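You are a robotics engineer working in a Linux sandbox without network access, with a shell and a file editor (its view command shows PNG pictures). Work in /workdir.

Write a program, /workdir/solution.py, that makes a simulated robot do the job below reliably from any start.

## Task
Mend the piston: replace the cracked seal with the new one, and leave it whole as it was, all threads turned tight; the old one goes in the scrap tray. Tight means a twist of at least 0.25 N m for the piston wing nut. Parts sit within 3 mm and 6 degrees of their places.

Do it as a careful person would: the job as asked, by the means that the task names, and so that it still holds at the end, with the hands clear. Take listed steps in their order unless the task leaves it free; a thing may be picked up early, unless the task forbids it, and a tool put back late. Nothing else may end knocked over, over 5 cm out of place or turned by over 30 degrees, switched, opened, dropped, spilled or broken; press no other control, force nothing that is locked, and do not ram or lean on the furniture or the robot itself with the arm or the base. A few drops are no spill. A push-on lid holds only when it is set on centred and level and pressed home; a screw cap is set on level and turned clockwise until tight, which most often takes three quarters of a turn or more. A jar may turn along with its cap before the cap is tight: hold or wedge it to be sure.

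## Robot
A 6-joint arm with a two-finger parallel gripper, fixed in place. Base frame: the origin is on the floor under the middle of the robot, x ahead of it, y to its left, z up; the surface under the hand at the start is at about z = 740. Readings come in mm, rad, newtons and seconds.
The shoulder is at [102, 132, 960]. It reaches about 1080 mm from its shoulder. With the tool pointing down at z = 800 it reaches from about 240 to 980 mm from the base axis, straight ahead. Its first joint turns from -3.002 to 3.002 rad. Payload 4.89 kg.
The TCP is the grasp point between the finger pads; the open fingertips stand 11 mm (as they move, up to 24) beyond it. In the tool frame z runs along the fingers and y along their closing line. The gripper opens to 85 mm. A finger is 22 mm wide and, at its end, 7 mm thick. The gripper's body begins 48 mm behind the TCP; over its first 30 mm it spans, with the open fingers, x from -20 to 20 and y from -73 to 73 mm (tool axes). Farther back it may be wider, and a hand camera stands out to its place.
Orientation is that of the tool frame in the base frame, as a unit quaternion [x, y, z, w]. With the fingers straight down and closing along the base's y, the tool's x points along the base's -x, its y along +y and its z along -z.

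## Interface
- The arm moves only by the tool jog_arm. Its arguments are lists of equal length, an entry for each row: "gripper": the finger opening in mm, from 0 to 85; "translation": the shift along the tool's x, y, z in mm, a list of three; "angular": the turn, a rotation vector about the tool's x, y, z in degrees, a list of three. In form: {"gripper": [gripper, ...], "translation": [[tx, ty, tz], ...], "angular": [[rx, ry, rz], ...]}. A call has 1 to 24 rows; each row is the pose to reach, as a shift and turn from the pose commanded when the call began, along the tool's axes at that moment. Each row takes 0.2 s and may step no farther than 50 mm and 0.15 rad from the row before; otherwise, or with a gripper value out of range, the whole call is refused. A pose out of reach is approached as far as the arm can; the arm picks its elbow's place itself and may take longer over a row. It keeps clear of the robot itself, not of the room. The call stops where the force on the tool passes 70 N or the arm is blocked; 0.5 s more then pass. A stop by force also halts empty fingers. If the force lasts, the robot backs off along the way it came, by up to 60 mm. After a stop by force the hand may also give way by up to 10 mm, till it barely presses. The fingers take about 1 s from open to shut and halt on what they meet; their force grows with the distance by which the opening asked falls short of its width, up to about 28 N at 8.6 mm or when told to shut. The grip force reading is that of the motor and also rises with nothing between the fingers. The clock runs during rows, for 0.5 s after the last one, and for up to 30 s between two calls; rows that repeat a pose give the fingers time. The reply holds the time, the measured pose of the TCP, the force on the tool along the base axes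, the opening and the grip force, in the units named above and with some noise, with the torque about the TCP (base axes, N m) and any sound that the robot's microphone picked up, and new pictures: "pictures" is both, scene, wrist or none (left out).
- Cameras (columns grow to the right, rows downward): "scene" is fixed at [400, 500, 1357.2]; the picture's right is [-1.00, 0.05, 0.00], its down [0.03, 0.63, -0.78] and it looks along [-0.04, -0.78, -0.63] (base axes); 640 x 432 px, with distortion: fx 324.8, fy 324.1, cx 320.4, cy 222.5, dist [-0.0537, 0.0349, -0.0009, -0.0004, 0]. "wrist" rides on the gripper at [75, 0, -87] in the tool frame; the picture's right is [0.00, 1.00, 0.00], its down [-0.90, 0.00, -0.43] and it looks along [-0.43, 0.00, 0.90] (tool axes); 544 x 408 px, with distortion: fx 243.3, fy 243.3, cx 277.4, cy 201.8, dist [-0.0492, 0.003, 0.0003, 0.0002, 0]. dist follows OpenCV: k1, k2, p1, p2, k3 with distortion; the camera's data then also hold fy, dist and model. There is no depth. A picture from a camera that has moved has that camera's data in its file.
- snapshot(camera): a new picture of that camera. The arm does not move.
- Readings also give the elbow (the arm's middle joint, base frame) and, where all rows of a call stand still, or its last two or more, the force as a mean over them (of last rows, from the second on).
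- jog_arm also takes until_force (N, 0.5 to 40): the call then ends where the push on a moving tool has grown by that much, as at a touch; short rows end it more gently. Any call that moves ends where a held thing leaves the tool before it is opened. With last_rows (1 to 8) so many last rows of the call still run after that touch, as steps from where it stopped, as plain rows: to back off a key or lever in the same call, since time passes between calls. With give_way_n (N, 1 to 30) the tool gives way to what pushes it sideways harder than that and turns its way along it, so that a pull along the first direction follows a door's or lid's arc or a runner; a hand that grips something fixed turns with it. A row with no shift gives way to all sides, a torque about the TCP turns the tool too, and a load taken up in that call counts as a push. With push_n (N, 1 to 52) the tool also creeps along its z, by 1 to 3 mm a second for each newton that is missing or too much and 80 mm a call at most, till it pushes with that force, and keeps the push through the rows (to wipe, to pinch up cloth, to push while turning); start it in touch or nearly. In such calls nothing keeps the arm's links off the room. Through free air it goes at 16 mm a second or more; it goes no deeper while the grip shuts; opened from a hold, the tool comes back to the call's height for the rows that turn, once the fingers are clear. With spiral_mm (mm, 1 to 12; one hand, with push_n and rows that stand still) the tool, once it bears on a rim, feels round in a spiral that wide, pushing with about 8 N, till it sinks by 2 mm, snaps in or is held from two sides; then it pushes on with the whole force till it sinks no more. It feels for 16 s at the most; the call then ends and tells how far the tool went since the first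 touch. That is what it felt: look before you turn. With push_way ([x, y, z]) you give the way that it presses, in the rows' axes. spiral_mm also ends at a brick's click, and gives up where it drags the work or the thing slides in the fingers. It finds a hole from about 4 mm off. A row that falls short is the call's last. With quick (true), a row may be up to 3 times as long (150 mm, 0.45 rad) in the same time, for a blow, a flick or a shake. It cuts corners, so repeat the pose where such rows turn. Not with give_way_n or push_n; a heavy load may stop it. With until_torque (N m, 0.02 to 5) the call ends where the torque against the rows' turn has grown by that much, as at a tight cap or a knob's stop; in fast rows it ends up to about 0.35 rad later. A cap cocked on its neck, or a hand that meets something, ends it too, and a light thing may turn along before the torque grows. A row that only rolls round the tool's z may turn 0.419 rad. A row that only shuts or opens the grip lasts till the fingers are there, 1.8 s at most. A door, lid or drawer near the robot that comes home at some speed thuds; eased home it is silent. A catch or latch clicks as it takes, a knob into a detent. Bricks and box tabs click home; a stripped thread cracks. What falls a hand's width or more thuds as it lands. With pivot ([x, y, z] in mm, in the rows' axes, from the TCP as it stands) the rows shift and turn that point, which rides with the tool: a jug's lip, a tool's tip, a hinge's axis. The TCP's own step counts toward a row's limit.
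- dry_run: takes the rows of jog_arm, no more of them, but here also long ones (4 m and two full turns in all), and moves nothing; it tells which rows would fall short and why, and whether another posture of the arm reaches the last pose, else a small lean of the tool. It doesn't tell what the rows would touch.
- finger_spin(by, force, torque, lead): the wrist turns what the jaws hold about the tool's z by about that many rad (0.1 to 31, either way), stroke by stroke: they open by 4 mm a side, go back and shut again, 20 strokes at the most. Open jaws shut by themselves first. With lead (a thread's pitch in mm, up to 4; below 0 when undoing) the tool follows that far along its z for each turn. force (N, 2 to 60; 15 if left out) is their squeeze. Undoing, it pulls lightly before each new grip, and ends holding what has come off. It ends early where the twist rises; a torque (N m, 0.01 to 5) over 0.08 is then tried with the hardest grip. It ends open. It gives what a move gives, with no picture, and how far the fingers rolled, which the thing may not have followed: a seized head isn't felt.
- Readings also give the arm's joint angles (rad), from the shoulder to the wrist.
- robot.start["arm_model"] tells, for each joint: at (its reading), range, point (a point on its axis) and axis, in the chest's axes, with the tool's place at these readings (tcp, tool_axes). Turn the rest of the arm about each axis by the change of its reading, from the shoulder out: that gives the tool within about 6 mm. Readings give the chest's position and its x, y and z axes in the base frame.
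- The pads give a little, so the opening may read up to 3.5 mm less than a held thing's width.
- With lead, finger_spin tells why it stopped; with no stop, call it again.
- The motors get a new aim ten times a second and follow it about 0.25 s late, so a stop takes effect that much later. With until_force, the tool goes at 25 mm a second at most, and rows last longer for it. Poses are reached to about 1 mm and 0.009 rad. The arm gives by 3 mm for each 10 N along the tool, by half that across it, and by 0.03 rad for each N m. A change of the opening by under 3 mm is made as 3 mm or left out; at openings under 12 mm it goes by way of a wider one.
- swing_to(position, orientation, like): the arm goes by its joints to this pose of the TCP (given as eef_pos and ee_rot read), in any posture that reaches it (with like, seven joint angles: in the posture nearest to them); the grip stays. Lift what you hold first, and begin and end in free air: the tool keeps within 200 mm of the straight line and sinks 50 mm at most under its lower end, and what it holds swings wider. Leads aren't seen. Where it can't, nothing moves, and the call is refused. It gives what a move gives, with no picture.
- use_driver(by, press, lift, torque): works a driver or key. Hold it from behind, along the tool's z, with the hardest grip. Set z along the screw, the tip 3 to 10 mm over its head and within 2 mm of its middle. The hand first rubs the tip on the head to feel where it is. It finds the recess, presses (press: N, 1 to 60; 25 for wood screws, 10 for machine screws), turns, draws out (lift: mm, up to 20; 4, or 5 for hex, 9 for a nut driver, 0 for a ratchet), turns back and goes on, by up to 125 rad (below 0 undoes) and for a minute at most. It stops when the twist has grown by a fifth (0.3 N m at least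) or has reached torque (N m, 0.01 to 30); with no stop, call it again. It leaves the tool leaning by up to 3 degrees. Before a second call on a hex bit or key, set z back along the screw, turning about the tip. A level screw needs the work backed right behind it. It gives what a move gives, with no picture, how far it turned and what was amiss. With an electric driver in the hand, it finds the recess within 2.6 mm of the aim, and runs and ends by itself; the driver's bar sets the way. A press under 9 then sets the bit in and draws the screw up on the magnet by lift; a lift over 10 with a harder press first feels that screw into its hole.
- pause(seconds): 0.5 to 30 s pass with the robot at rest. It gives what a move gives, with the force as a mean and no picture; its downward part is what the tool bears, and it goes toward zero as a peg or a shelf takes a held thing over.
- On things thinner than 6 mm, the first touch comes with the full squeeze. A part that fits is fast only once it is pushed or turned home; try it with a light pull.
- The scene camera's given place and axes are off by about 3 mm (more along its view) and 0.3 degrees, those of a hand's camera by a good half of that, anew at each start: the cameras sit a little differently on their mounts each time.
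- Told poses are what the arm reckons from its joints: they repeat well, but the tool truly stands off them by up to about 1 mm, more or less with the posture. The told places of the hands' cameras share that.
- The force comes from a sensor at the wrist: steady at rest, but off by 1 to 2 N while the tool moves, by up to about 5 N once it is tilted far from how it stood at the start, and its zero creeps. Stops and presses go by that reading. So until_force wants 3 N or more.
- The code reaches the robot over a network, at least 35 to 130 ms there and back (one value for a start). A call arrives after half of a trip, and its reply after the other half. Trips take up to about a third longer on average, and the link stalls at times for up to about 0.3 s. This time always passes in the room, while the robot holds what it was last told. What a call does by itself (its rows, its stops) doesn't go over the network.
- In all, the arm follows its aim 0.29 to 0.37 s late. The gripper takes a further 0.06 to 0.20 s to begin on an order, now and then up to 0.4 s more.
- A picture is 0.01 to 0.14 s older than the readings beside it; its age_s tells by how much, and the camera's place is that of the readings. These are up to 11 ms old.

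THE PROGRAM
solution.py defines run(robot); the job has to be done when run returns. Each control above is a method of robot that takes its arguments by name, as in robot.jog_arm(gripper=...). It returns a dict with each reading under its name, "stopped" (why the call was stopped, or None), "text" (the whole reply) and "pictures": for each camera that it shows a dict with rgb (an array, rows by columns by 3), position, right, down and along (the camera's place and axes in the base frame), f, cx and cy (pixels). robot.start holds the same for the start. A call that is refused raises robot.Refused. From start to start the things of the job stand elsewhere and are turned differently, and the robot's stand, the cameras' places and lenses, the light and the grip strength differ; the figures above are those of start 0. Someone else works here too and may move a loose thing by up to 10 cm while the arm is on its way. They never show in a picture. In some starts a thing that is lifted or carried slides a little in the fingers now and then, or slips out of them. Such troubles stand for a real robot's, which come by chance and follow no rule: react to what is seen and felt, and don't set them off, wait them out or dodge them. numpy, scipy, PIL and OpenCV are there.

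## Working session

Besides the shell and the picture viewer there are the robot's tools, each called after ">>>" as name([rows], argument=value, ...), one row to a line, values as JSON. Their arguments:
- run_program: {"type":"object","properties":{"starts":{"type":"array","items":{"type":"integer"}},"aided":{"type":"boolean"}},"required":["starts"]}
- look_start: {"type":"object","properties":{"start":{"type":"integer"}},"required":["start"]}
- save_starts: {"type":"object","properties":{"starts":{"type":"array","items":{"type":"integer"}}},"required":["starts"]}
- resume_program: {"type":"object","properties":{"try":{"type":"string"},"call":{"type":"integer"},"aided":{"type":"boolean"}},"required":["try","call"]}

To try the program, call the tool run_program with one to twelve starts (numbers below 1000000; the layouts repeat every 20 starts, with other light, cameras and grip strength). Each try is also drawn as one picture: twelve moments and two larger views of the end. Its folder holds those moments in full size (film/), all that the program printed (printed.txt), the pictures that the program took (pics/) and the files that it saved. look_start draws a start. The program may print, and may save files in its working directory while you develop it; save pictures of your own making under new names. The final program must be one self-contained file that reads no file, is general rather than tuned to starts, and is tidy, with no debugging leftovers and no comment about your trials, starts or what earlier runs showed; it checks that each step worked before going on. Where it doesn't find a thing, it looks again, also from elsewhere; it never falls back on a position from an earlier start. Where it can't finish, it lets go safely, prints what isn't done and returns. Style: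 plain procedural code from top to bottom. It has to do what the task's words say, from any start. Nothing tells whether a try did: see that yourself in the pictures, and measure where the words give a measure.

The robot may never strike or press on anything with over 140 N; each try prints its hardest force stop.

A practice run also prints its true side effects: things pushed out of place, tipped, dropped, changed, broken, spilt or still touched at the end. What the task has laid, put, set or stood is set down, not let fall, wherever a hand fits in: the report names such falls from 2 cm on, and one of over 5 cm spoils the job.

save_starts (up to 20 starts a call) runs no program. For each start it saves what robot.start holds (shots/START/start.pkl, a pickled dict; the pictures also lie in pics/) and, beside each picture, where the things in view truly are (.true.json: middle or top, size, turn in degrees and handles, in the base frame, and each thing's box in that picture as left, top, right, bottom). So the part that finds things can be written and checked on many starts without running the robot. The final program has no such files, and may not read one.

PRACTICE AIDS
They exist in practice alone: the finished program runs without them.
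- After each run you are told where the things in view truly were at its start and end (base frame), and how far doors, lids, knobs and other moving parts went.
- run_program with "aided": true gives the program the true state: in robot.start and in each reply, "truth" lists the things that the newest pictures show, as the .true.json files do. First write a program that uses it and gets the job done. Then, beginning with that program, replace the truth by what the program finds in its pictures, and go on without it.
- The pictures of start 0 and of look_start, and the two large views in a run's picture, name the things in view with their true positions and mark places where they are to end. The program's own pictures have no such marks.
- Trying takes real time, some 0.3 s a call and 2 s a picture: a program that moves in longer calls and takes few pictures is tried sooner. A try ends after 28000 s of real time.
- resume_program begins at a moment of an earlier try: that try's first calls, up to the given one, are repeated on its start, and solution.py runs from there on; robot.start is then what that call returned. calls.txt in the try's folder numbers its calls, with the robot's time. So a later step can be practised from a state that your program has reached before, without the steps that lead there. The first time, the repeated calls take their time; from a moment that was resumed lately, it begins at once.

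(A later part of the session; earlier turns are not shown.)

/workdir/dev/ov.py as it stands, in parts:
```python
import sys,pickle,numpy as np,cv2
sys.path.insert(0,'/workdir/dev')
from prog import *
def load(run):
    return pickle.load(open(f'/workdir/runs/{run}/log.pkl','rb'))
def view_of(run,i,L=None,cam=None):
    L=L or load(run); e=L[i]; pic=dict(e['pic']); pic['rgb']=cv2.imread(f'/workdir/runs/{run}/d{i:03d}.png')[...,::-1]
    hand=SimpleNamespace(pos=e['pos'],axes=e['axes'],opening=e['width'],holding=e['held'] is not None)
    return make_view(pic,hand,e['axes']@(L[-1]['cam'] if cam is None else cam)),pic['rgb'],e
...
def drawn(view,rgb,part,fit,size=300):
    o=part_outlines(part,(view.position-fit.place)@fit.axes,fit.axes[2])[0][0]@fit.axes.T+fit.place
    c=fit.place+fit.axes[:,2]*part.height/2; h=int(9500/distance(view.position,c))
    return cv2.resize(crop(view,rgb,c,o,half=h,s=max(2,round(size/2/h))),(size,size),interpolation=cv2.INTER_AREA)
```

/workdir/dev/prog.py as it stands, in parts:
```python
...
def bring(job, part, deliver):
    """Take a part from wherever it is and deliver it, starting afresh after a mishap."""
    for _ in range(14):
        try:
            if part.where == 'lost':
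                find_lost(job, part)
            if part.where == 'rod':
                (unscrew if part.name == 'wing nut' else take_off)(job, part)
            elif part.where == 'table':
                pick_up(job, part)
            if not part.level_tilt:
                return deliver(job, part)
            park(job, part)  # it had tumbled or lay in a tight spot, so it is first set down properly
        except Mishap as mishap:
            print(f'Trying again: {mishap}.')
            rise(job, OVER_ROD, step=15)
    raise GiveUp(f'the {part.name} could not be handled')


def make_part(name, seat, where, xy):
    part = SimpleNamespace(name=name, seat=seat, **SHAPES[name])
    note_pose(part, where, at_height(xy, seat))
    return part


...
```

>>> run_program(starts=[3,8,10,14], aided=true)

```text
start 3: the program crashed; ended at 2555 s after 1328 calls; force stops 0; side effects: none; picture: runs/020_start3/film.png
truly, at the start (base frame, mm): seal middle [524.0, -94.0, 747.0], turned -144.0 degrees; piston spacer middle [600.0, -200.0, 841.0], turned -90.0 degrees; seal middle [600.0, -200.0, 850.0], turned -90.0 degrees; brass follower middle [600.0, -200.0, 862.0], turned -90.0 degrees; piston wing nut middle [600.0, -200.0, 878.0], turned -90.0 degrees; cracked seal middle [600.0, -200.0, 822.0], turned -90.0 degrees; scrap top [707.0, -224.0, 744.0], turned -101.0 degrees; post knob middle [470.0, -645.0, 753.0], turned -90.0 degrees; post knob middle [470.0, -705.0, 753.0], turned -90.0 degrees; lettered back board middle [625.0, -642.0, 794.0], turned 0.0 degrees
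truly, at the end (base frame, mm): 
Traceback (most recent call last):
  File "solution.py", line 1116, in run
    _run(_Robot(robot)); _print('calls',_S.calls,'pics',len(_LOG),'t',_S.reply['time_s'])
    ~~~~^^^^^^^^^^^^^^^
  File "solution.py", line 1041, in run
    mend(job)
    ~~~~^^^^^
  File "solution.py", line 1109, in mend
    _S.job=job; _mend(job)
                ~~~~~^^^^^
  File "solution.py", line 1144, in _mend
    t=min([t for t in _S.truth if t['name'].endswith(_N[part.name])],key=lambda t:distance(np.array(t['centre'][:2]),part.xy))
ValueError: min() iterable argument is empty

start 8: the program crashed; ended at 1397 s after 747 calls; force stops 3, the hardest at 165 N; side effects: none; picture: runs/020_start8/film.png
truly, at the start (base frame, mm): seal middle [738.0, 101.0, 747.0], turned -144.0 degrees; piston spacer middle [800.0, -100.0, 841.0], turned -90.0 degrees; seal middle [800.0, -100.0, 850.0], turned -90.0 degrees; brass follower middle [800.0, -100.0, 862.0], turned -90.0 degrees; piston wing nut middle [800.0, -100.0, 878.0], turned -90.0 degrees; cracked seal middle [800.0, -100.0, 822.0], turned -90.0 degrees; scrap top [887.0, -253.0, 744.0], turned -96.0 degrees
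truly, at the end (base frame, mm): 
Traceback (most recent call last):
  File "solution.py", line 1116, in run
    _run(_Robot(robot)); _print('calls',_S.calls,'pics',len(_LOG),'t',_S.reply['time_s'])
    ~~~~^^^^^^^^^^^^^^^
  File "solution.py", line 1041, in run
    mend(job)
    ~~~~^^^^^
  File "solution.py", line 1109, in mend
    _S.job=job; _mend(job)
                ~~~~~^^^^^
  File "solution.py", line 1144, in _mend
    t=min([t for t in _S.truth if t['name'].endswith(_N[part.name])],key=lambda t:distance(np.array(t['centre'][:2]),part.xy))
ValueError: min() iterable argument is empty

start 10: the program ran to its end; ended at 2247 s after 1190 calls; force stops 0; side effects: none; picture: runs/020_start10/film.png
truly, at the start (base frame, mm): seal middle [565.0, -41.0, 747.0], turned 113.0 degrees; piston spacer middle [650.0, -100.0, 841.0], turned -90.0 degrees; seal middle [650.0, -100.0, 850.0], turned -90.0 degrees; brass follower middle [650.0, -100.0, 862.0], turned -90.0 degrees; piston wing nut middle [650.0, -100.0, 878.0], turned -90.0 degrees; cracked seal middle [650.0, -100.0, 822.0], turned -90.0 degrees; scrap top [737.0, -166.0, 744.0], turned -78.0 degrees; scrap tray middle [737.0, -166.0, 753.0], turned -78.0 degrees
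truly, at the end (base frame, mm): seal middle [541.0, -49.0, 747.0], turned 103.0 degrees; piston spacer middle [596.0, -45.0, 766.0], turned -135.0 degrees; seal middle [599.0, -45.0, 747.0], turned -98.0 degrees; brass follower middle [622.0, -207.0, 745.0], turned 171.0 degrees; piston wing nut middle [747.0, -191.0, 753.0], turned -27.0 degrees; cracked seal middle [656.0, 14.0, 747.0], turned 43.0 degrees; scrap top [737.0, -166.0, 744.0], turned -78.0 degrees; scrap tray middle [737.0, -166.0, 753.0], turned -78.0 degrees; pump piston leaflet middle [948.0, -100.0, 873.0], turned -86.0 degrees; lettered back board middle [675.0, -542.0, 794.0], turned 0.0 degrees; post knob middle [520.0, -545.0, 753.0], turned -90.0 degrees; sloping side board middle [675.0, -580.0, 785.0], turned 0.0 degrees
calls 1190 pics 305 t 2246.7

start 14: the program crashed; ended at 1970 s after 1073 calls; force stops 0; side effects: none; picture: runs/020_start14/film.png
truly, at the start (base frame, mm): seal middle [647.0, -229.0, 747.0], turned 159.0 degrees; piston spacer middle [700.0, -250.0, 841.0], turned -90.0 degrees; seal middle [700.0, -250.0, 850.0], turned -90.0 degrees; brass follower middle [700.0, -250.0, 862.0], turned -90.0 degrees; piston wing nut middle [700.0, -250.0, 878.0], turned -90.0 degrees; cracked seal middle [700.0, -250.0, 822.0], turned -90.0 degrees; scrap top [795.0, -361.0, 744.0], turned 177.0 degrees
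truly, at the end (base frame, mm): 
Traceback (most recent call last):
  File "solution.py", line 1116, in run
    _run(_Robot(robot)); _print('calls',_S.calls,'pics',len(_LOG),'t',_S.reply['time_s'])
    ~~~~^^^^^^^^^^^^^^^
  File "solution.py", line 1041, in run
    mend(job)
    ~~~~^^^^^
  File "solution.py", line 1109, in mend
    _S.job=job; _mend(job)
                ~~~~~^^^^^
  File "solution.py", line 1144, in _mend
    t=min([t for t in _S.truth if t['name'].endswith(_N[part.name])],key=lambda t:distance(np.array(t['centre'][:2]),part.xy))
ValueError: min() iterable argument is empty
```

```bash
cd /workdir; cat > dev/dropsum.sh <<'E'
#!/bin/bash
# usage: dropsum.sh run
for d in runs/$1*; do echo "=== $d"; grep -E "DROP|RESULT|PRINT|fit_any_pose|close_on|passed|blocked" $d/trace.txt | sed "s/'//g; s/Trying again: //; s/fit_any_pose/ANY/" | cut -c1-${2:-150}; done
E
chmod +x dev/dropsum.sh; for d in runs/020*; do echo "=== $d"; grep -E "DROP|RESULT|PRINT" $d/trace.txt | sed "s/'//g; s/Trying again: //" | cut -c1-120; done
```

```text
=== runs/020_start10
 197.4 c95 p13 DROP wing nut brass tray [782.1, -155.1]
 383.7 c175 p41 RESULT GIVEUP wing nut the wing nut was not found
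 404.6 c186 p41 DROP follower brass edge [554.6, -160.0]
 530.3 c255 p58 RESULT follower brass brass follower 0 1.4
 545.4 c263 p58 DROP seal tan high [656.3, -110.3]
 649.9 c324 p76 PRINT the seal is no longer where it was.
 686.7 c344 p83 PRINT the seal is no longer where it was.
1359.5 c721 p171 RESULT GIVEUP seal the seal could not be handled
1385.2 c732 p171 DROP spacer steel edge [642.6, 20.6]
1424.5 c754 p178 PRINT the fingers met something on their way to the spacer.
1464.3 c775 p185 PRINT the fingers met something on their way to the spacer.
1504.6 c796 p192 PRINT the fingers met something on their way to the spacer.
1544.6 c817 p199 PRINT the fingers met something on their way to the spacer.
1584.1 c838 p206 PRINT the fingers met something on their way to the spacer.
1623.5 c859 p213 PRINT the fingers met something on their way to the spacer.
1663.4 c880 p220 PRINT the fingers met something on their way to the spacer.
1703.6 c901 p227 PRINT the fingers met something on their way to the spacer.
1743.3 c922 p234 PRINT the fingers met something on their way to the spacer.
1783.2 c943 p241 PRINT the fingers met something on their way to the spacer.
1822.9 c964 p248 PRINT the fingers met something on their way to the spacer.
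1863.0 c985 p255 PRINT the fingers met something on their way to the spacer.
1902.7 c1006 p262 PRINT the fingers met something on their way to the spacer.
1942.7 c1027 p269 PRINT the fingers met something on their way to the spacer.
1945.2 c1028 p269 RESULT GIVEUP spacer the spacer could not be handled
1967.5 c1037 p269 DROP seal black high [653.0, -22.5]
2087.2 c1105 p286 RESULT seal black cracked seal 0 1.5
2110.4 c1118 p287 DROP follower brass edge [578.0, 58.8]
2243.1 c1188 p304 RESULT follower brass brass follower 180 1.2
2243.1 c1188 p304 PRINT The piston is mended.
=== runs/020_start14
 206.4 c97 p13 DROP wing nut brass flip [647.7, -360.7]
 353.4 c163 p41 RESULT GIVEUP wing nut the wing nut was not found
 370.2 c172 p41 DROP follower brass high [669.3, -251.4]
 421.0 c205 p50 RESULT follower brass brass follower 0 0.9
 437.1 c213 p50 DROP seal tan high [665.2, -175.0]
1264.7 c690 p162 RESULT GIVEUP seal the seal could not be handled
1284.6 c700 p162 DROP spacer steel tray [809.3, -327.7]
1320.0 c722 p169 PRINT the fingers met something on their way to the spacer.
1359.7 c743 p176 PRINT the fingers met something on their way to the spacer.
1400.5 c764 p183 PRINT the fingers met something on their way to the spacer.
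1438.8 c785 p190 PRINT the fingers met something on their way to the spacer.
1476.0 c806 p197 PRINT the fingers met something on their way to the spacer.
1515.7 c827 p204 PRINT the fingers met something on their way to the spacer.
1556.8 c848 p211 PRINT the fingers met something on their way to the spacer.
1594.5 c869 p218 PRINT the fingers met something on their way to the spacer.
1632.5 c890 p225 PRINT the fingers met something on their way to the spacer.
1669.5 c911 p232 PRINT the fingers met something on their way to the spacer.
1710.2 c932 p239 PRINT the fingers met something on their way to the spacer.
1746.8 c953 p246 PRINT the fingers met something on their way to the spacer.
1786.2 c974 p253 PRINT the fingers met something on their way to the spacer.
1826.9 c995 p260 PRINT the fingers met something on their way to the spacer.
1829.7 c996 p260 RESULT GIVEUP spacer the spacer could not be handled
1853.0 c1006 p260 DROP seal black flip [736.6, -134.4]
=== runs/020_start3
 198.7 c94 p13 DROP wing nut brass high [537.2, -177.6]
 245.2 c117 p20 PRINT the fingers did not close on the wing nut.
 294.6 c140 p27 PRINT the fingers did not close on the wing nut.
 343.2 c163 p34 PRINT the fingers did not close on the wing nut.
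 391.6 c186 p41 PRINT the fingers did not close on the wing nut.
 439.5 c209 p48 PRINT the fingers did not close on the wing nut.
 483.8 c230 p55 PRINT the fingers met something on their way to the wing nut.
 544.0 c257 p65 PRINT the fingers met something on their way to the wing nut.
 587.2 c278 p72 PRINT the fingers met something on their way to the wing nut.
 633.6 c301 p79 PRINT the fingers did not close on the wing nut.
 680.4 c324 p86 PRINT the fingers did not close on the wing nut.
 727.3 c347 p93 PRINT the fingers did not close on the wing nut.
 774.1 c370 p100 PRINT the fingers did not close on the wing nut.
 820.3 c393 p107 PRINT the fingers did not close on the wing nut.
 867.0 c416 p114 PRINT the fingers did not close on the wing nut.
 870.0 c417 p114 RESULT GIVEUP wing nut the wing nut could not be handled
 887.5 c427 p114 DROP follower brass tray [684.5, -220.3]
1020.0 c498 p131 RESULT follower brass brass follower 0 0.8
1041.3 c507 p131 DROP seal tan flip [624.8, -85.0]
1080.5 c527 p138 PRINT the seal is no longer where it was.
1115.8 c547 p145 PRINT the seal is no longer where it was.
1151.2 c567 p152 PRINT the seal is no longer where it was.
1186.3 c587 p159 PRINT the seal is no longer where it was.
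1221.4 c607 p166 PRINT the seal is no longer where it was.
1256.7 c627 p173 PRINT the seal is no longer where it was.
1291.7 c647 p180 PRINT the seal is no longer where it was.
1628.1 c840 p227 PRINT the fingers did not close on the seal.
1663.2 c860 p234 PRINT the seal is no longer where it was.
1666.0 c861 p234 RESULT GIVEUP seal the seal could not be handled
1685.4 c870 p234 DROP spacer steel high [624.7, -155.5]
=== runs/020_start8
 190.4 c94 p13 DROP wing nut brass high [739.6, -123.9]
 322.1 c159 p41 RESULT GIVEUP wing nut the wing nut was not found
 345.2 c170 p41 DROP follower brass edge [747.9, -210.4]
 477.2 c245 p61 RESULT follower brass brass follower 180 0.5
 493.5 c253 p61 DROP seal tan high [820.0, -122.0]
 551.3 c283 p71 PRINT the seal is no longer where it was.
 603.0 c306 p78 PRINT the seal is no longer where it was.
 654.7 c329 p85 PRINT the seal is no longer where it was.
 700.6 c351 p92 PRINT the seal is no longer where it was.
 859.5 c441 p115 PRINT the seal is no longer where it was.
 892.1 c461 p122 PRINT the seal is no longer where it was.
 926.0 c481 p129 PRINT the seal is no longer where it was.
 959.0 c501 p136 PRINT the seal is no longer where it was.
 995.7 c521 p143 PRINT the seal is no longer where it was.
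1029.8 c540 p149 PRINT the hand did not get where it should.
1035.6 c544 p149 PRINT the hand did not get where it should.
1041.2 c548 p149 PRINT the hand did not get where it should.
1043.2 c549 p149 RESULT GIVEUP seal the seal could not be handled
1066.1 c560 p149 DROP spacer steel edge [748.2, -209.8]
1323.7 c703 p185 RESULT spacer steel piston spacer 0 0.5
1344.5 c713 p185 DROP seal black edge [673.7, -197.8]
```

```bash
cd /workdir; grep -B4 -A7 -m1 "did not get where" runs/020_start8/trace.txt | sed "s/'//g" | cut -c1-240; grep "   jog" runs/020_start8/trace.txt | grep -v "changed by as much" | cut -c1-220 | head
cat > dev/fits.py <<'E'
# usage: fits.py out.png run:pic run:pic ...   shows the three views of each any-pose fit
import sys; sys.path.insert(0,'/workdir/dev')
from ov import *
rows=[]
for a in sys.argv[2:]:
    run,i=a.split(':'); i=int(i); L=load(run); name,colour,xy,fit=L[i]['fits'][0]; part=make_part(name,0,'lost',np.zeros(2))
    ims=[drawn(*view_of(run,j,L)[:2],part,fit,260) for j in (i-2,i-1,i)]
    cv2.putText(ims[0],'%s q%.2f c%.2f l%d'%(a[9:],fit.quality,fit.colour,np.degrees(np.arccos(fit.axes[2,2]))),(3,16),0,0.5,(0,255,255),1); rows.append(np.hstack(ims))
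if len(rows)%2: rows.append(rows[0]*0)
cv2.imwrite(sys.argv[1],np.vstack([np.hstack(rows[i:i+2]) for i in range(0,len(rows),2)]))
E
for d in runs/020*; do echo "=== $d"; awk '/DROP/{print; n=0} /fit_any_pose/{if(n++<2) print}' $d/trace.txt | sed "s/'//g; s/fit_any_pose/ANY/" | cut -c1-150; done
```

```text
1024.6 c537 p149 likely_places seal [[826.76, -36.9]]
1024.6 c537 p149 fit_any_pose seal [826.76, -36.9] q 0.35 col 0.74 [822.58, -36.22, 738.0] lean 14 ERR ([-0.77, -0.82, -5.23], 171)
1024.6 c537 p149 grip_plan seal {xy: [824.23, -36.82], height: 20.9, yaw: 2.79, tilt: 0.0, room: -24.05, score: -81.45}
1029.8 c540 p149    jog pick_up [826.4, -32.2, 831.7] [0.0, 2.6, -1.0] 0.0 68.3 stopped in row 3: the force on the tool passed its limit at  []
1029.8 c540 p149 PRINT Trying again: the hand did not get where it should.
1031.8 c541 p149 grip_plan seal {xy: [824.23, -36.82], height: 20.9, yaw: 2.79, tilt: 0.0, room: -24.05, score: -81.45}
1035.6 c544 p149    jog pick_up [828.7, -32.0, 826.4] [0.9, 2.7, 1.1] -0.02 68.0 stopped in row 3: the force on the tool passed its limit at  []
1035.6 c544 p149 PRINT Trying again: the hand did not get where it should.
1037.6 c545 p149 grip_plan seal {xy: [824.23, -36.82], height: 20.9, yaw: 2.79, tilt: 0.0, room: -24.05, score: -81.45}
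1041.2 c548 p149    jog pick_up [827.0, -33.4, 832.2] [-0.4, 1.8, -0.3] -0.06 68.0 stopped in row 3: the force on the tool passed its limit at  []
1041.2 c548 p149 PRINT Trying again: the hand did not get where it should.
1043.2 c549 p149 RESULT GIVEUP seal the seal could not be handled
 190.4 c94 p13    jog set_opening<let_go [739.6, -123.9, 925.5] [0.2, -0.3, -0.6] -0.01 49.0  ['heard: thud']
 345.2 c170 p41    jog set_opening<let_go [747.8, -210.3, 869.7] [-4.6, 4.0, 4.3] -0.85 67.7  ['heard: thud']
 493.5 c253 p61    jog set_opening<let_go [819.9, -122.0, 924.9] [-1.2, 0.4, -1.4] -0.03 81.3  ['heard: thud']
1029.8 c540 p149    jog pick_up [826.4, -32.2, 831.7] [0.0, 2.6, -1.0] 0.0 68.3 stopped in row 3: the force on the tool passed its limit at  []
1035.6 c544 p149    jog pick_up [828.7, -32.0, 826.4] [0.9, 2.7, 1.1] -0.02 68.0 stopped in row 3: the force on the tool passed its limit at  []
1041.2 c548 p149    jog pick_up [827.0, -33.4, 832.2] [-0.4, 1.8, -0.3] -0.06 68.0 stopped in row 3: the force on the tool passed its limit at  []
1066.1 c560 p149    jog set_opening<let_go [748.0, -209.7, 869.7] [-5.0, 4.9, 2.8] -0.93 71.1  ['heard: thud']
1344.5 c713 p185    jog set_opening<let_go [673.7, -197.8, 870.3] [-2.9, 2.6, -2.5] -0.14 81.3  ['heard: thud']
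=== runs/020_start10
  52.3 c34 p13 ANY seal [566.76, -40.07] q 0.53 col 1.0 [566.22, -41.01, 740.78] lean 1 ERR ([1.08, -0.03, 0.78], 0)
 197.4 c95 p13 DROP wing nut brass tray [782.1, -155.1]
 234.8 c114 p19 ANY wing nut [746.76, -190.07] q 0.32 col 0.0 [739.08, -206.6, 747.81] lean 68 ERR ([-2.22, -6.61, -0.84], 130)
 249.0 c120 p22 ANY wing nut [746.76, -190.07] q 0.28 col 0.12 [729.29, -194.92, 753.26] lean 79 ERR ([-6.97, -0.45, 2.47], 130)
 404.6 c186 p41 DROP follower brass edge [554.6, -160.0]
 434.7 c203 p47 ANY follower [545.76, -139.07] q 0.46 col 0.94 [544.36, -136.68, 759.52] lean 91 ERR ([0.6, -0.52, -0.53], 90)
 503.0 c238 p55 ANY follower [602.76, -211.07] q 0.58 col 0.9 [603.1, -209.81, 741.63] lean 6 ERR ([0.36, -0.23, 1.6], 0)
 545.4 c263 p58 DROP seal tan high [656.3, -110.3]
 581.9 c286 p67 ANY seal [767.76, -250.07] q 0.42 col 0.88 [766.04, -248.3, 756.23] lean 176 ERR ([0.31, -0.75, 2.24], 180)
 643.9 c320 p75 ANY seal [626.76, -163.07] q 0.46 col 0.54 [625.33, -159.64, 737.87] lean 12 ERR ([1.58, -0.11, -6.29], 171)
1385.2 c732 p171 DROP spacer steel edge [642.6, 20.6]
1415.0 c749 p177 ANY spacer [599.76, -49.07] q 0.45 col 0.91 [590.37, -38.5, 765.24] lean 87 ERR ([2.86, -1.95, -0.07], 90)
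1454.8 c770 p184 ANY spacer [599.76, -49.07] q 0.47 col 0.91 [590.38, -38.5, 765.3] lean 86 ERR ([2.94, -1.86, 0.2], 90)
1967.5 c1037 p269 DROP seal black high [653.0, -22.5]
1993.4 c1053 p275 ANY seal [620.76, 4.93] q 0.44 col 1.0 [620.27, 3.23, 748.3] lean 14 ERR ([0.37, 0.5, 1.1], 16)
2059.3 c1088 p283 ANY seal [614.76, -208.07] q 0.44 col 1.0 [615.47, -206.4, 741.15] lean 1 ERR ([0.5, -0.55, 1.15], 0)
2110.4 c1118 p287 DROP follower brass edge [578.0, 58.8]
2153.2 c1137 p293 ANY follower [752.76, -76.07] q 0.38 col 0.94 [755.98, -72.08, 760.31] lean 90 ERR ([0.64, 0.5, 0.31], 90)
2216.9 c1171 p301 ANY follower [554.76, -160.07] q 0.58 col 0.67 [554.83, -158.97, 741.45] lean 5 ERR None
=== runs/020_start14
  54.6 c35 p13 ANY seal [645.71, -228.64] q 0.52 col 0.98 [646.72, -228.21, 739.86] lean 1 ERR ([-0.23, 0.86, -0.14], 0)
 206.4 c97 p13 DROP wing nut brass flip [647.7, -360.7]
 236.3 c113 p19 ANY wing nut [591.71, -276.64] q 0.29 col 0.0 [606.71, -260.06, 747.37] lean 66 ERR ([4.29, 7.6, 1.01], 0)
 274.1 c129 p26 ANY wing nut [591.71, -276.64] q 0.31 col 0.0 [610.61, -262.12, 748.44] lean 78 ERR ([5.84, 6.85, -0.17], 0)
 370.2 c172 p41 DROP follower brass high [669.3, -251.4]
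 395.5 c188 p47 ANY follower [549.71, -285.64] q 0.19 col 0.27 [545.47, -273.72, 758.93] lean 72 ERR ([-9.62, 41.68, 15.51], 0)
 395.5 c188 p47 ANY follower [552.71, -318.64] q 0.55 col 1.0 [552.58, -318.75, 740.27] lean 3 ERR ([0.41, 0.41, 0.27], 0)
 437.1 c213 p50 DROP seal tan high [665.2, -175.0]
 462.9 c229 p56 ANY seal [717.71, -144.64] q 0.36 col 0.66 [717.41, -143.6, 755.21] lean 177 ERR None
 520.7 c263 p64 ANY seal [591.71, -168.64] q 0.35 col 0.7 [592.77, -169.04, 755.18] lean 178 ERR ([-0.06, 0.77, 1.18], 180)
1284.6 c700 p162 DROP spacer steel tray [809.3, -327.7]
1310.9 c717 p168 ANY spacer [819.71, -387.64] q 0.53 col 0.79 [814.03, -378.34, 762.6] lean 81 ERR None
1350.8 c738 p175 ANY spacer [819.71, -387.64] q 0.52 col 0.78 [814.5, -378.5, 764.24] lean 79 ERR None
1853.0 c1006 p260 DROP seal black flip [736.6, -134.4]
1882.5 c1022 p266 ANY seal [768.71, -108.64] q 0.28 col 1.0 [768.4, -109.18, 752.53] lean 178 ERR None
1943.1 c1056 p274 ANY seal [591.71, -177.64] q 0.29 col 1.0 [590.9, -177.83, 732.39] lean 3 ERR None
=== runs/020_start3
  54.0 c34 p13 ANY seal [525.77, -92.66] q 0.53 col 0.94 [524.71, -94.0, 739.15] lean 1 ERR ([0.7, -0.08, -0.85], 0)
 198.7 c94 p13 DROP wing nut brass high [537.2, -177.6]
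 225.4 c110 p19 ANY wing nut [555.77, -224.66] q 0.43 col 0.95 [571.51, -227.25, 750.56] lean 89 ERR ([1.04, -1.43, -0.26], 90)
 274.9 c133 p26 ANY wing nut [558.77, -224.66] q 0.41 col 0.95 [572.66, -225.68, 749.93] lean 91 ERR ([1.21, -0.61, -1.24], 90)
 887.5 c427 p114 DROP follower brass tray [684.5, -220.3]
 925.3 c446 p120 ANY follower [684.77, -221.66] q 0.56 col 0.71 [684.56, -218.22, 744.38] lean 7 ERR ([-0.12, 0.26, 0.34], 0)
 993.2 c481 p128 ANY follower [555.77, -302.66] q 0.58 col 0.73 [555.23, -298.85, 740.45] lean 6 ERR ([0.36, -0.33, 0.43], 0)
1041.3 c507 p131 DROP seal tan flip [624.8, -85.0]
1073.4 c523 p137 ANY seal [786.77, 27.34] q 0.38 col 0.84 [785.21, 27.87, 754.82] lean 176 ERR ([0.65, -0.15, 0.84], 180)
1108.8 c543 p144 ANY seal [786.77, 27.34] q 0.38 col 0.84 [785.42, 28.15, 754.45] lean 176 ERR ([0.84, 0.03, 0.46], 180)
1685.4 c870 p234 DROP spacer steel high [624.7, -155.5]
1711.9 c886 p240 ANY spacer [606.77, -173.66] q 0.17 col 0.24 [595.82, -186.22, 761.2] lean 70 ERR None
1722.1 c892 p243 ANY spacer [624.77, -2.66] q 0.57 col 1.0 [624.91, -1.25, 763.31] lean 178 ERR None
=== runs/020_start8
  52.4 c34 p13 ANY seal [736.76, 101.1] q 0.48 col 0.97 [737.13, 100.93, 741.27] lean 1 ERR ([-0.93, -0.17, 1.27], 0)
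 190.4 c94 p13 DROP wing nut brass high [739.6, -123.9]
 215.4 c110 p19 ANY wing nut [670.76, -111.9] q 0.29 col 0.0 [661.25, -102.56, 745.74] lean 80 ERR ([-3.85, 2.44, -1.24], 130)
 245.4 c125 p26 ANY wing nut [670.76, -111.9] q 0.27 col 0.0 [661.86, -101.98, 745.38] lean 74 ERR ([-3.93, 2.59, -0.54], 130)
 345.2 c170 p41 DROP follower brass edge [747.9, -210.4]
 374.9 c187 p47 ANY follower [670.76, -111.9] q 0.21 col 0.57 [669.77, -113.95, 761.33] lean 65 ERR ([-225.5, 2.49, 3.44], 90)
 389.4 c194 p50 ANY follower [898.76, -120.9] q 0.4 col 0.85 [900.54, -122.82, 758.73] lean 89 ERR ([-0.97, 0.5, -1.2], 90)
 493.5 c253 p61 DROP seal tan high [820.0, -122.0]
 539.2 c278 p70 ANY seal [910.76, -147.9] q 0.36 col 0.56 [907.49, -146.21, 734.1] lean 15 ERR None
 591.0 c301 p77 ANY seal [910.76, -147.9] q 0.36 col 0.58 [907.49, -146.39, 734.99] lean 15 ERR None
1066.1 c560 p149 DROP spacer steel edge [748.2, -209.8]
1112.1 c584 p158 ANY spacer [877.76, -81.9] q 0.32 col 0.88 [888.81, -86.9, 761.55] lean 81 ERR ([-3.37, 2.61, 1.37], 90)
1172.1 c618 p166 ANY spacer [745.76, -213.9] q 0.61 col 1.0 [745.68, -214.9, 765.61] lean 171 ERR None
1344.5 c713 p185 DROP seal black edge [673.7, -197.8]
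1373.0 c730 p191 ANY seal [652.76, -228.9] q 0.29 col 1.0 [653.62, -229.99, 734.33] lean 9 ERR None
```

```bash
cd /workdir; ls; ls dev; wc -l dev/prog.py; sed -n 1,420p dev/prog.py
```

```text
a.png
b.png
dev
pics
runs
s0.png
s1.png
shots
solution.py
start0
v.png
w0.png
w1.png
base.py
build.sh
calib.pkl
cam.py
colours.py
crops.py
data.py
drop.py
dropcfg.py
dropsum.sh
ed.py
fits.py
harness.py
ov.py
prog.py
prog_v1.py
see.py
sheet.py
skel.py
t_calib.py
t_calib2.py
t_coarse.py
t_coarse2.py
t_hand.py
t_hand2.py
t_hand3.py
t_mask.py
t_nut.py
t_parts.py
t_radii.py
t_spot.py
1046 dev/prog.py
"""Mend the piston: strip it down to the cracked seal, scrap that, and build it up again with the new one.

Lengths are in mm and angles in rad. Heights count from the table. The hand's yaw is the direction
in which its camera stands out; its tilt leans it over to that side.
"""
import itertools
from types import SimpleNamespace

import cv2
import numpy as np
from scipy.optimize import least_squares, minimize
from scipy.spatial.transform import Rotation

ROUGH_TABLE = 740.0
ROD_TOP = 138.0
PITCH = 1.75
TIGHT = 0.55  # N m, well over the 0.25 asked for
TRAY_FLOOR, TRAY_RIM = 4.0, 26.0
OVER_ROD, OVERVIEW = 185.0, 335.0  # heights of the hand
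CELL = 3.0  # of the table's map
REACH = 805.0  # from the shoulder to the wrist's first joint

# rings: the round edges (radius, height), the top face's first. body: hollow cylinders (inner, outer, bottom, top).
# bore: the height at which the bore begins. face: the height at which fingertips bear beside the rod.
SHAPES = {
    'wing nut': dict(width=24, height=23, bore=0, face=11, colour='brass', body=[(6, 12, 0, 12)],
                     rings=[(12, 12), (11.8, 0), (6.1, 11.5), (6.1, 1)]),
    'follower': dict(width=42, height=10, bore=0, face=10, colour='brass', body=[(6, 21, 0, 10)],
                     rings=[(21, 10), (20.8, 0), (6.2, 9.5), (6.2, 1)]),
    'spacer': dict(width=46, height=24, bore=0, face=24, colour='steel', body=[(6, 23, 0, 23)],
                   rings=[(21.3, 24), (23, 22), (23, 0), (6.2, 24), (6.2, 0)]),
    'seal': dict(width=56, height=14, bore=10, face=14, colour='tan', body=[(6, 27, 10, 14), (24, 27.5, 0, 11)],
                 rings=[(26.7, 14), (28, 0), (24, 0), (6.2, 14), (6.2, 10)])}
STACK = [('wing nut', 127), ('follower', 117), ('seal', 103), ('spacer', 89), ('seal', 75)]  # with the height of the foot
HEAD_RINGS = [(21, 127), (21, 117), (5.4, 138.5), (12.1, 139), (26.8, 116.6), (28, 103)]
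HEAD_BODY = [(6, 12, 127, 139), (0, 21, 116, 127), (0, 27, 103, 117)]
WING_PROFILE = [(10, 12), (16, 23), (22, 23), (24, 16), (19, 7), (12, 4)]

# A tone is log(R/G), log(G/B) and log(G). A colour is one or more boxes of tones, counted from the table's own.
USUAL_WOOD = np.array([0.22, 0.31, 4.55])
COLOURS = {
    'wood': [[(-0.08, 0.08), (-0.08, 0.16), (-1.6, 0.45)]],
    'any wood': [[(-0.16, 0.15), (-0.16, 0.2), (-1.6, 0.6)]],
    'tan': [[(0.08, 0.28), (0.14, 0.42), (-0.8, 1.0)], [(-0.15, 0.28), (0.09, 0.36), (0.36, 1.1)]],
    'brass': [[(-0.3, 0.36), (0.38, 3.0), (-2.0, 2.0)]],
    'steel': [[(-0.4, -0.12), (-0.5, -0.16), (-0.5, 2.0)]],
    'black': [[(-0.3, -0.04), (-0.4, -0.1), (-2.2, -0.1)]],
    'orange': [[(0.3, 2.0), (-0.2, 1.2), (-2.0, 1.0)], [(0.1, 2.0), (-0.3, 0.08), (-0.5, 1.0)]],
    'green': [[(-2.0, -0.32), (-0.3, 0.6), (-2.0, 0.5)]],
    'white': [[(-0.4, -0.08), (-0.5, -0.05), (0.35, 2.0)]]}


class Mishap(Exception):
    """A step went wrong, and may be tried again."""


class GiveUp(Exception):
    """The job can't be finished."""


# ---------------------------------------------------------------- geometry

def wrap(angle, period=2 * np.pi):
    return (angle + period / 2) % period - period / 2


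def heading(angle):
    return np.array([np.cos(angle), np.sin(angle)])


def bearing(vector):
    return np.arctan2(vector[1], vector[0])


def level_axes(yaw):
    return Rotation.from_rotvec([0, 0, yaw]).as_matrix()


def hand_axes(yaw, tilt=0.0):
    return level_axes(yaw) * [1, -1, -1] @ Rotation.from_rotvec([0, -tilt, 0]).as_matrix()


def middle_yaw(xy):
    """The hand's yaw over xy with the wrist in the middle of its range; the camera is then on the robot's side."""
    return bearing(xy) + np.pi - 0.27


def tip_length(opening):
    """How far the fingertips stand beyond the TCP."""
    return float(np.interp(opening, [0, 24, 42, 56, 70, 85], [24, 23.6, 21.9, 19.4, 15.8, 10.7]))


def make_grid(centre, half, cell):
    steps = np.arange(-half, half + cell / 2, cell)
    return np.stack(np.meshgrid(centre[0] + steps, centre[1] + steps, indexing='ij'), -1)


def at_height(xy, z):
    return np.concatenate([xy, np.full(np.shape(xy)[:-1] + (1,), float(z))], -1)


def distance(points, point):
    return np.linalg.norm(points - point, axis=-1)


# ---------------------------------------------------------------- moving the arm

def read_pose(reply):
    return np.array(reply['eef_pos'], float), Rotation.from_quat(reply['ee_rot']).as_matrix()


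def send(job, rows, **options):
    """Run rows of (position, axes, opening), given in the base frame, and notice if a held part is lost."""
    origin, axes = job.aim
    reply = job.reply = job.robot.jog_arm(
        gripper=[float(row[2]) for row in rows],
        translation=[((row[0] - origin) @ axes).tolist() for row in rows],
        angular=[Rotation.from_matrix(axes.T @ row[1]).as_rotvec(degrees=True).tolist() for row in rows],
        pictures='none', **options)
    goal, goal_axes, job.opening = rows[-1]
    job.pos, job.axes = read_pose(reply)

    # Rows count from the pose last commanded, which becomes the measured one when a call ends early.
    twist = Rotation.from_matrix(goal_axes.T @ job.axes).as_rotvec()
    unloaded = np.linalg.norm(reply['contact_force']) < 2.5
    fell_short = np.linalg.norm(twist) > 0.05 or distance(job.pos, goal) > (3 if unloaded else 12)
    if reply['stopped'] or fell_short or 'push_n' in options:
        job.aim = job.pos, job.axes
    else:
        share = 0.25 if unloaded else 0
        job.aim = goal + share * (job.pos - goal), goal_axes @ Rotation.from_rotvec(share * twist).as_matrix()

    if job.held and (reply['width'] < job.held.width - 5 or 'left the tool' in (reply['stopped'] or '')):
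        part, job.held = job.held, None
        part.where, part.xy = 'lost', job.pos[:2]
        raise Mishap(f'the {part.name} slipped out of the fingers')
    return reply


def hand_angles(job):
    axes = job.aim[1]
    rough = middle_yaw(job.pos) - job.reply['joint angles'][-1]
    return rough + wrap(np.arctan2(axes[0, 1], -axes[1, 1]) - rough), np.arctan2(-axes[2, 0], -axes[2, 2])


def move(job, xy, height, yaw=None, tilt=None, step=45.0, rest=0, **options):
    """Go in a straight line, by steps of this length, and stand still for rest rows at the end."""
    start = np.array([*job.aim[0], *hand_angles(job)])
    goal = np.array([*xy, job.table + height, start[3] if yaw is None else yaw, start[4] if tilt is None else tilt])
    count = int(max(distance(goal[:3], start[:3]) / step, distance(goal[3:], start[3:]) / 0.135)) + 1
    path = list(np.linspace(start, goal, count + 1)[1:]) + [goal] * rest
    rows = [(pose[:3], hand_axes(*pose[3:]), job.opening) for pose in path]
    while rows:
        size = 24 if len(rows) <= 24 else 20
        reply, rows = send(job, rows[:size], **options), rows[size:]
        if reply['stopped']:
            break
    return reply


def hand_height(job):
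    return job.pos[2] - job.table


def rise(job, height, step=45.0):
    if hand_height(job) < height - 2:
        move(job, job.aim[0][:2], height, step=step)


def travel(job, xy, height, yaw, tilt=0.0):
    """Go up, across and down, over whatever stands on the table."""
    way = np.linspace(job.pos[:2], xy, 20)
    cruise = max(height, OVER_ROD if distance(way, job.piston).min() < 135 else 90)
    rise(job, cruise)
    for level in ([cruise, height] if cruise > height + 2 else [height]):
        if move(job, xy, level, yaw, tilt)['stopped'] or distance(job.pos, [*xy, job.table + level]) > 5:
            raise Mishap('the hand did not get where it should')


def within_reach(job, xy, height):
    """The place nearest to xy that the upright hand gets to at this height."""
    farthest = 100 + np.sqrt(REACH ** 2 - (job.table + height + 242 - job.shoulder[2]) ** 2)
    away = xy - job.shoulder[:2]
    return job.shoulder[:2] + away * np.clip(distance(away, 0), 330, farthest) / distance(away, 0)


def set_opening(job, opening):
    return send(job, [(*job.aim, opening)] * 3)['width']


def roll_rows(job, angle, pos, opening, step=0.39):
    """Rows that go to pos and turn the hand about its own axis, clockwise from above for angles over 0."""
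    return [(pos, job.aim[1] @ level_axes(turn), opening) for turn in np.linspace(0, angle, int(abs(angle) / step) + 2)]


# ---------------------------------------------------------------- pictures

def make_view(picture, hand=None, shift=(0, 0, 0)):
    rgb = cv2.GaussianBlur(np.asarray(picture['rgb'], np.float32), (0, 0), 0.7)
    logs = np.log(rgb + 4)
    return SimpleNamespace(
        rgb=rgb, light=cv2.GaussianBlur(rgb, (0, 0), 5) + 12, hand=hand,
        tones=np.dstack([logs[..., 0] - logs[..., 1], logs[..., 1] - logs[..., 2], logs[..., 1]]),
        position=np.array(picture['position'], float) + shift,
        axes=np.array([picture['right'], picture['down'], picture['along']], float).T,
        focal=np.array([picture['f'], picture.get('fy', picture['f'])]),
        centre=np.array([picture['cx'], picture['cy']]), dist=picture.get('dist', [0] * 5))


def look(job):
    hand = SimpleNamespace(pos=job.pos, axes=job.axes, opening=job.reply['width'], holding=job.held is not None)
    return make_view(job.robot.snapshot(camera='wrist')['pictures']['wrist'], hand, job.axes @ job.camera_error)


def project(view, points):
    local = (points - view.position) @ view.axes
    x, y = np.moveaxis(np.clip(local[..., :2] / np.maximum(local[..., 2:], 1), -1.6, 1.6), -1, 0)
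    k1, k2, p1, p2, k3 = view.dist
    r = x * x + y * y
    gain = 1 + r * (k1 + r * (k2 + r * k3))
    bent = [x * gain + 2 * p1 * x * y + p2 * (r + 2 * x * x), y * gain + p1 * (r + 2 * y * y) + 2 * p2 * x * y]
    return np.stack(bent, -1) * view.focal + view.centre


def sample(image, pixels):
    return cv2.remap(image, pixels.astype(np.float32), None, cv2.INTER_LINEAR, borderMode=cv2.BORDER_REPLICATE)


def in_sight(view, points):
    """Which points lie in the picture, and not behind the hand or what it holds."""
    pixels, hand = project(view, points), view.hand
    seen = ((pixels > 2) & (pixels < np.array(view.rgb.shape[1::-1]) - 3)).all(-1)
    if hand is None:
        return seen
    eye, rays = (view.position - hand.pos) @ hand.axes, (points - view.position) @ hand.axes
    rays = rays / np.maximum(-rays[..., :1], 1e-3)
    front, back = eye + rays * (eye[0] - (32 if hand.holding else 12)), eye + rays * (eye[0] + 12)
    between = (abs(back[..., 1]) < hand.opening / 2 - 1) & (front[..., 2] > -35) & (not hand.holding)
    return seen & ((front[..., 2] > tip_length(hand.opening) + 4) | between)


def behind_piston(job, view, points):
    rays, hidden = view.position - points, False
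    for height, radius in ((20, 25), (50, 14), (80, 30), (100, 31), (120, 29), (140, 14)):
        crossing = points + rays * (job.table + height - points[..., 2:]) / rays[..., 2:]
        hidden = hidden | (distance(crossing[..., :2], job.piston) < radius)
    return hidden


def colour_at(job, view, points, *colours):
    """How well a grid of points shows any of these colours, from 0 to 1."""
    tones = sample(view.tones, project(view, points)) - job.wood
    boxes = [np.array(box) for colour in colours for box in COLOURS[colour]]
    inside = [(np.minimum(tones - box[:, 0], box[:, 1] - tones) / [0.06, 0.08, 0.2]).min(-1) for box in boxes]
    return np.clip(np.max(inside, 0) + 0.5, 0, 1)


def colour_plan(job, views, grid, height, *colours):
    """The colours on a level plane, as a mean over the views, and where any view sees that plane."""
    points = at_height(grid, job.table + height)
    seen = [in_sight(view, points) & ~behind_piston(job, view, points) for view in views]
    total = sum(mask * colour_at(job, view, points, *colours) for mask, view in zip(seen, views))
    return total / np.maximum(np.sum(seen, 0), 1), np.any(seen, 0)


def ring_mean(image, cell, inner, outer):
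    radius = distance(make_grid((0, 0), cell * np.ceil(outer / cell), cell), 0)
    kernel = (radius >= inner) & (radius <= outer)
    return cv2.filter2D(image.astype(np.float32), -1, kernel / kernel.sum())


def ring_share(plan, cell, inner, outer):
    colour, seen = plan
    return ring_mean(colour, cell, inner, outer) / np.maximum(ring_mean(seen, cell, inner, outer), 0.6)


def peaks(score, grid, least, apart):
    """The best few places of a score map."""
    score, places = score.copy(), []
    while len(places) < 5 and score.max() > least:
        places.append(grid[np.unravel_index(score.argmax(), score.shape)])
        score[distance(grid, places[-1]) < apart] = least
    return places


# An outline is an array of points along edges, and a second one with each point a small step further along.

def circle(radius, height):
    turns = np.linspace(0, 2 * np.pi, int(16 + radius), endpoint=False) + np.array([[0], [0.02]])
    return at_height(radius * np.moveaxis(heading(turns), 0, -1), height)


def line(start, end, count):
    return np.array(start) + np.subtract(end, start) * (np.arange(count)[:, None] + [[[0.5]], [[0.6]]]) / max(count, 1)


def unhidden(lines, body, eye):
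    """Join lines to an outline, leaving out what the body hides from eye."""
    outline = np.concatenate(lines, 1)
    sight = outline[0] + (eye - outline[0]) / distance(outline[0], eye)[:, None] * np.arange(1, 60, 1.5)[:, None, None]
    radius, height = distance(sight[..., :2], 0), sight[..., 2]
    inside = [(inner + 0.5 < radius) & (radius < outer - 0.5) & (bottom + 0.5 < height) & (height < top - 0.5)
              for inner, outer, bottom, top in body]
    return outline[:, ~np.any(inside, (0, 1))]


def wing_edges(eye):
    edges = []
    for side, face in itertools.product((1, -1), (2, -2)):
        corners = np.array([(side * radius, face, height) for radius, height in WING_PROFILE])
        for start, end in zip(corners, corners[1:]):
            if (eye - start)[1] * face > 0 or (eye - start) @ np.cross(end - start, [0, side, 0]) > 0:
                edges.append(line(start, end, 3))
    return edges


def part_outlines(part, eye, up):
    """A part's edges as seen from eye, and plain lines on those of its faces that look up. All in its own axes."""
    (inner, outer, bottom, top), foot = part.body[0], part.body[-1][2]
    edges = [circle(*ring) for ring in part.rings]
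    aside = distance(eye[:2], 0)
    if aside > outer:
        for turn in bearing(eye) + np.arccos(outer / aside) * np.array([1, -1]):
            flank = outer * heading(turn)
            edges.append(line([*flank, foot], [*flank, top], int((top - foot) / 2.5 * aside / distance(eye, 0))))
    wall = circle(outer, (top + foot) / 2)
    plain = [wall[:, wall[0, :, :2] @ up[:2] > 0.6 * outer]]
    if abs(up[2]) > 0.5:
        plain.append(circle((inner + outer) / 2, top if up[2] > 0 else bottom))
    plain = np.concatenate(plain, 1)
    if part.name == 'wing nut':
        edges, plain = edges + wing_edges(eye), plain[:, abs(plain[0, :, 1]) > 3.5]
    return unhidden(edges, part.body, eye), plain


def edge_strength(view, outline, gap):
    """How much brightness and tint change across each point of an outline, over gap pixels to either side."""
    pixels, ahead = project(view, outline)
    across = (ahead - pixels)[..., ::-1] * [1, -1]
    across *= gap / np.maximum(np.linalg.norm(across, axis=-1, keepdims=True), 1e-9)
    change = (sample(view.rgb, pixels + across) - sample(view.rgb, pixels - across)) / sample(view.light, pixels)
    return (change.mean(-1) ** 2 + 12 * change.var(-1)) ** 0.25


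def fit_outline(sights, origin, frame, refine, freedom):
    """Find the shift and turn with which outlines lie on edges and plain lines do not.

    A sight is a view, an outline and a plain line. Each freedom (x, y, z along the frame's axes; rx, ry, rz about
    them) gives the span and the step of its search. So many of the best trials are then refined.
    """
    index = [['x', 'y', 'z', 'rx', 'ry', 'rz'].index(name) for name in freedom]
    spans, steps = np.array(list(freedom.values()), float).T

    def poses(trials):
        full = np.zeros((len(trials), 6))
        full[:, index] = trials
        return origin + full[:, :3] @ frame.T, frame @ Rotation.from_rotvec(full[:, 3:]).as_matrix()

    def quality(trials, gap):
        (places, turns), total = poses(trials), 0
        for view, outline, plain in sights:
            both = np.concatenate([outline, plain], 1)[:, None] @ turns.transpose(0, 2, 1) + places[:, None]
            strength = edge_strength(view, both, gap)
            total = total + strength[:, :outline.shape[1]].mean(1) - strength[:, outline.shape[1]:].mean(1)
        return total / len(sights)

    trials = np.array(list(itertools.product(*map(np.arange, -spans, spans + steps / 2, steps))))
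    rough = np.concatenate([quality(batch, 1.6 if refine else 2.4)
                            for batch in np.array_split(trials, len(trials) // 1000 + 1)])
    best, score = trials[rough.argmax()], -np.inf if refine else rough.max()
    for first in trials[np.argsort(-rough)[:refine]]:
        result = minimize(lambda trial: -quality([trial], 1.0)[0], first, method='Nelder-Mead',
                          bounds=list(zip(-spans - steps, spans + steps)),
                          options=dict(initial_simplex=[first, *(first + np.diag(steps / 2))], xatol=0.02, fatol=0.001))
        if -result.fun > score:
            best, score = result.x, -result.fun
    places, turns = poses([best])
    return SimpleNamespace(place=places[0], turn=turns[0], quality=score, **dict(zip(freedom, best)))


def fit_part(job, views, part, origin, axes=np.eye(3), frame=np.eye(3), refine=3, **freedom):
    """Fit a part with its foot near origin and about these axes in the frame. Tells how well its colour shows, too."""
    own = frame @ axes
    sights = [(view, *[lines @ axes.T for lines in part_outlines(part, (view.position - origin) @ own, own[2])])
              for view in views]
    fit = fit_outline(sights, origin, frame, refine, freedom)
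    fit.axes = fit.turn @ axes
    fit.colour = np.mean([colour_at(job, view, plain @ fit.turn.T + fit.place, part.colour).mean()
                          for view, _, plain in sights])
    fit.found = fit.quality > 0.15 and fit.colour > 0.35
    return fit


def any_spin(part):
    return dict(rz=(np.pi / 2, 0.1)) if part.name == 'wing nut' else {}


def note_pose(part, where, foot, axes=np.eye(3)):
    """Note where a part is, and the place and width of the grip. A tumbled nut is taken by the tips of its wings."""
    part.where, part.foot, part.axes = where, np.array(foot, float), axes
    part.by_wings = part.name == 'wing nut' and axes[2, 2] < 0.6
    part.width = 46 if part.by_wings else SHAPES[part.name]['width']
    part.xy = part.foot[:2] + axes[:2, 2] * (16 if part.by_wings else part.body[0][3] / 2)


# ---------------------------------------------------------------- finding the piston

def piston_places(job, views, centre, half):
    """Places with a brass and tan head above a green stand, amid bare wood."""
    cell = 4.0
    grid, score = make_grid(centre, half, cell), 0
    for view in views:
        def share(height, inner, outer, *colours):
            points = at_height(grid, job.table + height)
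            return ring_mean(colour_at(job, view, points, *colours) * in_sight(view, points), cell, inner, outer)

        stand = np.minimum(share(20, 0, 30, 'green') / 0.4, 1) * np.maximum(1 - 5 * share(20, 60, 100, 'green'), 0)
        head = share(116, 0, 24, 'brass', 'tan') * np.minimum(share(126, 0, 18, 'brass') / 0.5, 1)
        score = score + stand * head * share(0, 50, 100, 'any wood') ** 2
    return peaks(score * (abs(distance(grid, 0) - 630) < 330), grid, 0.08, 60)
```

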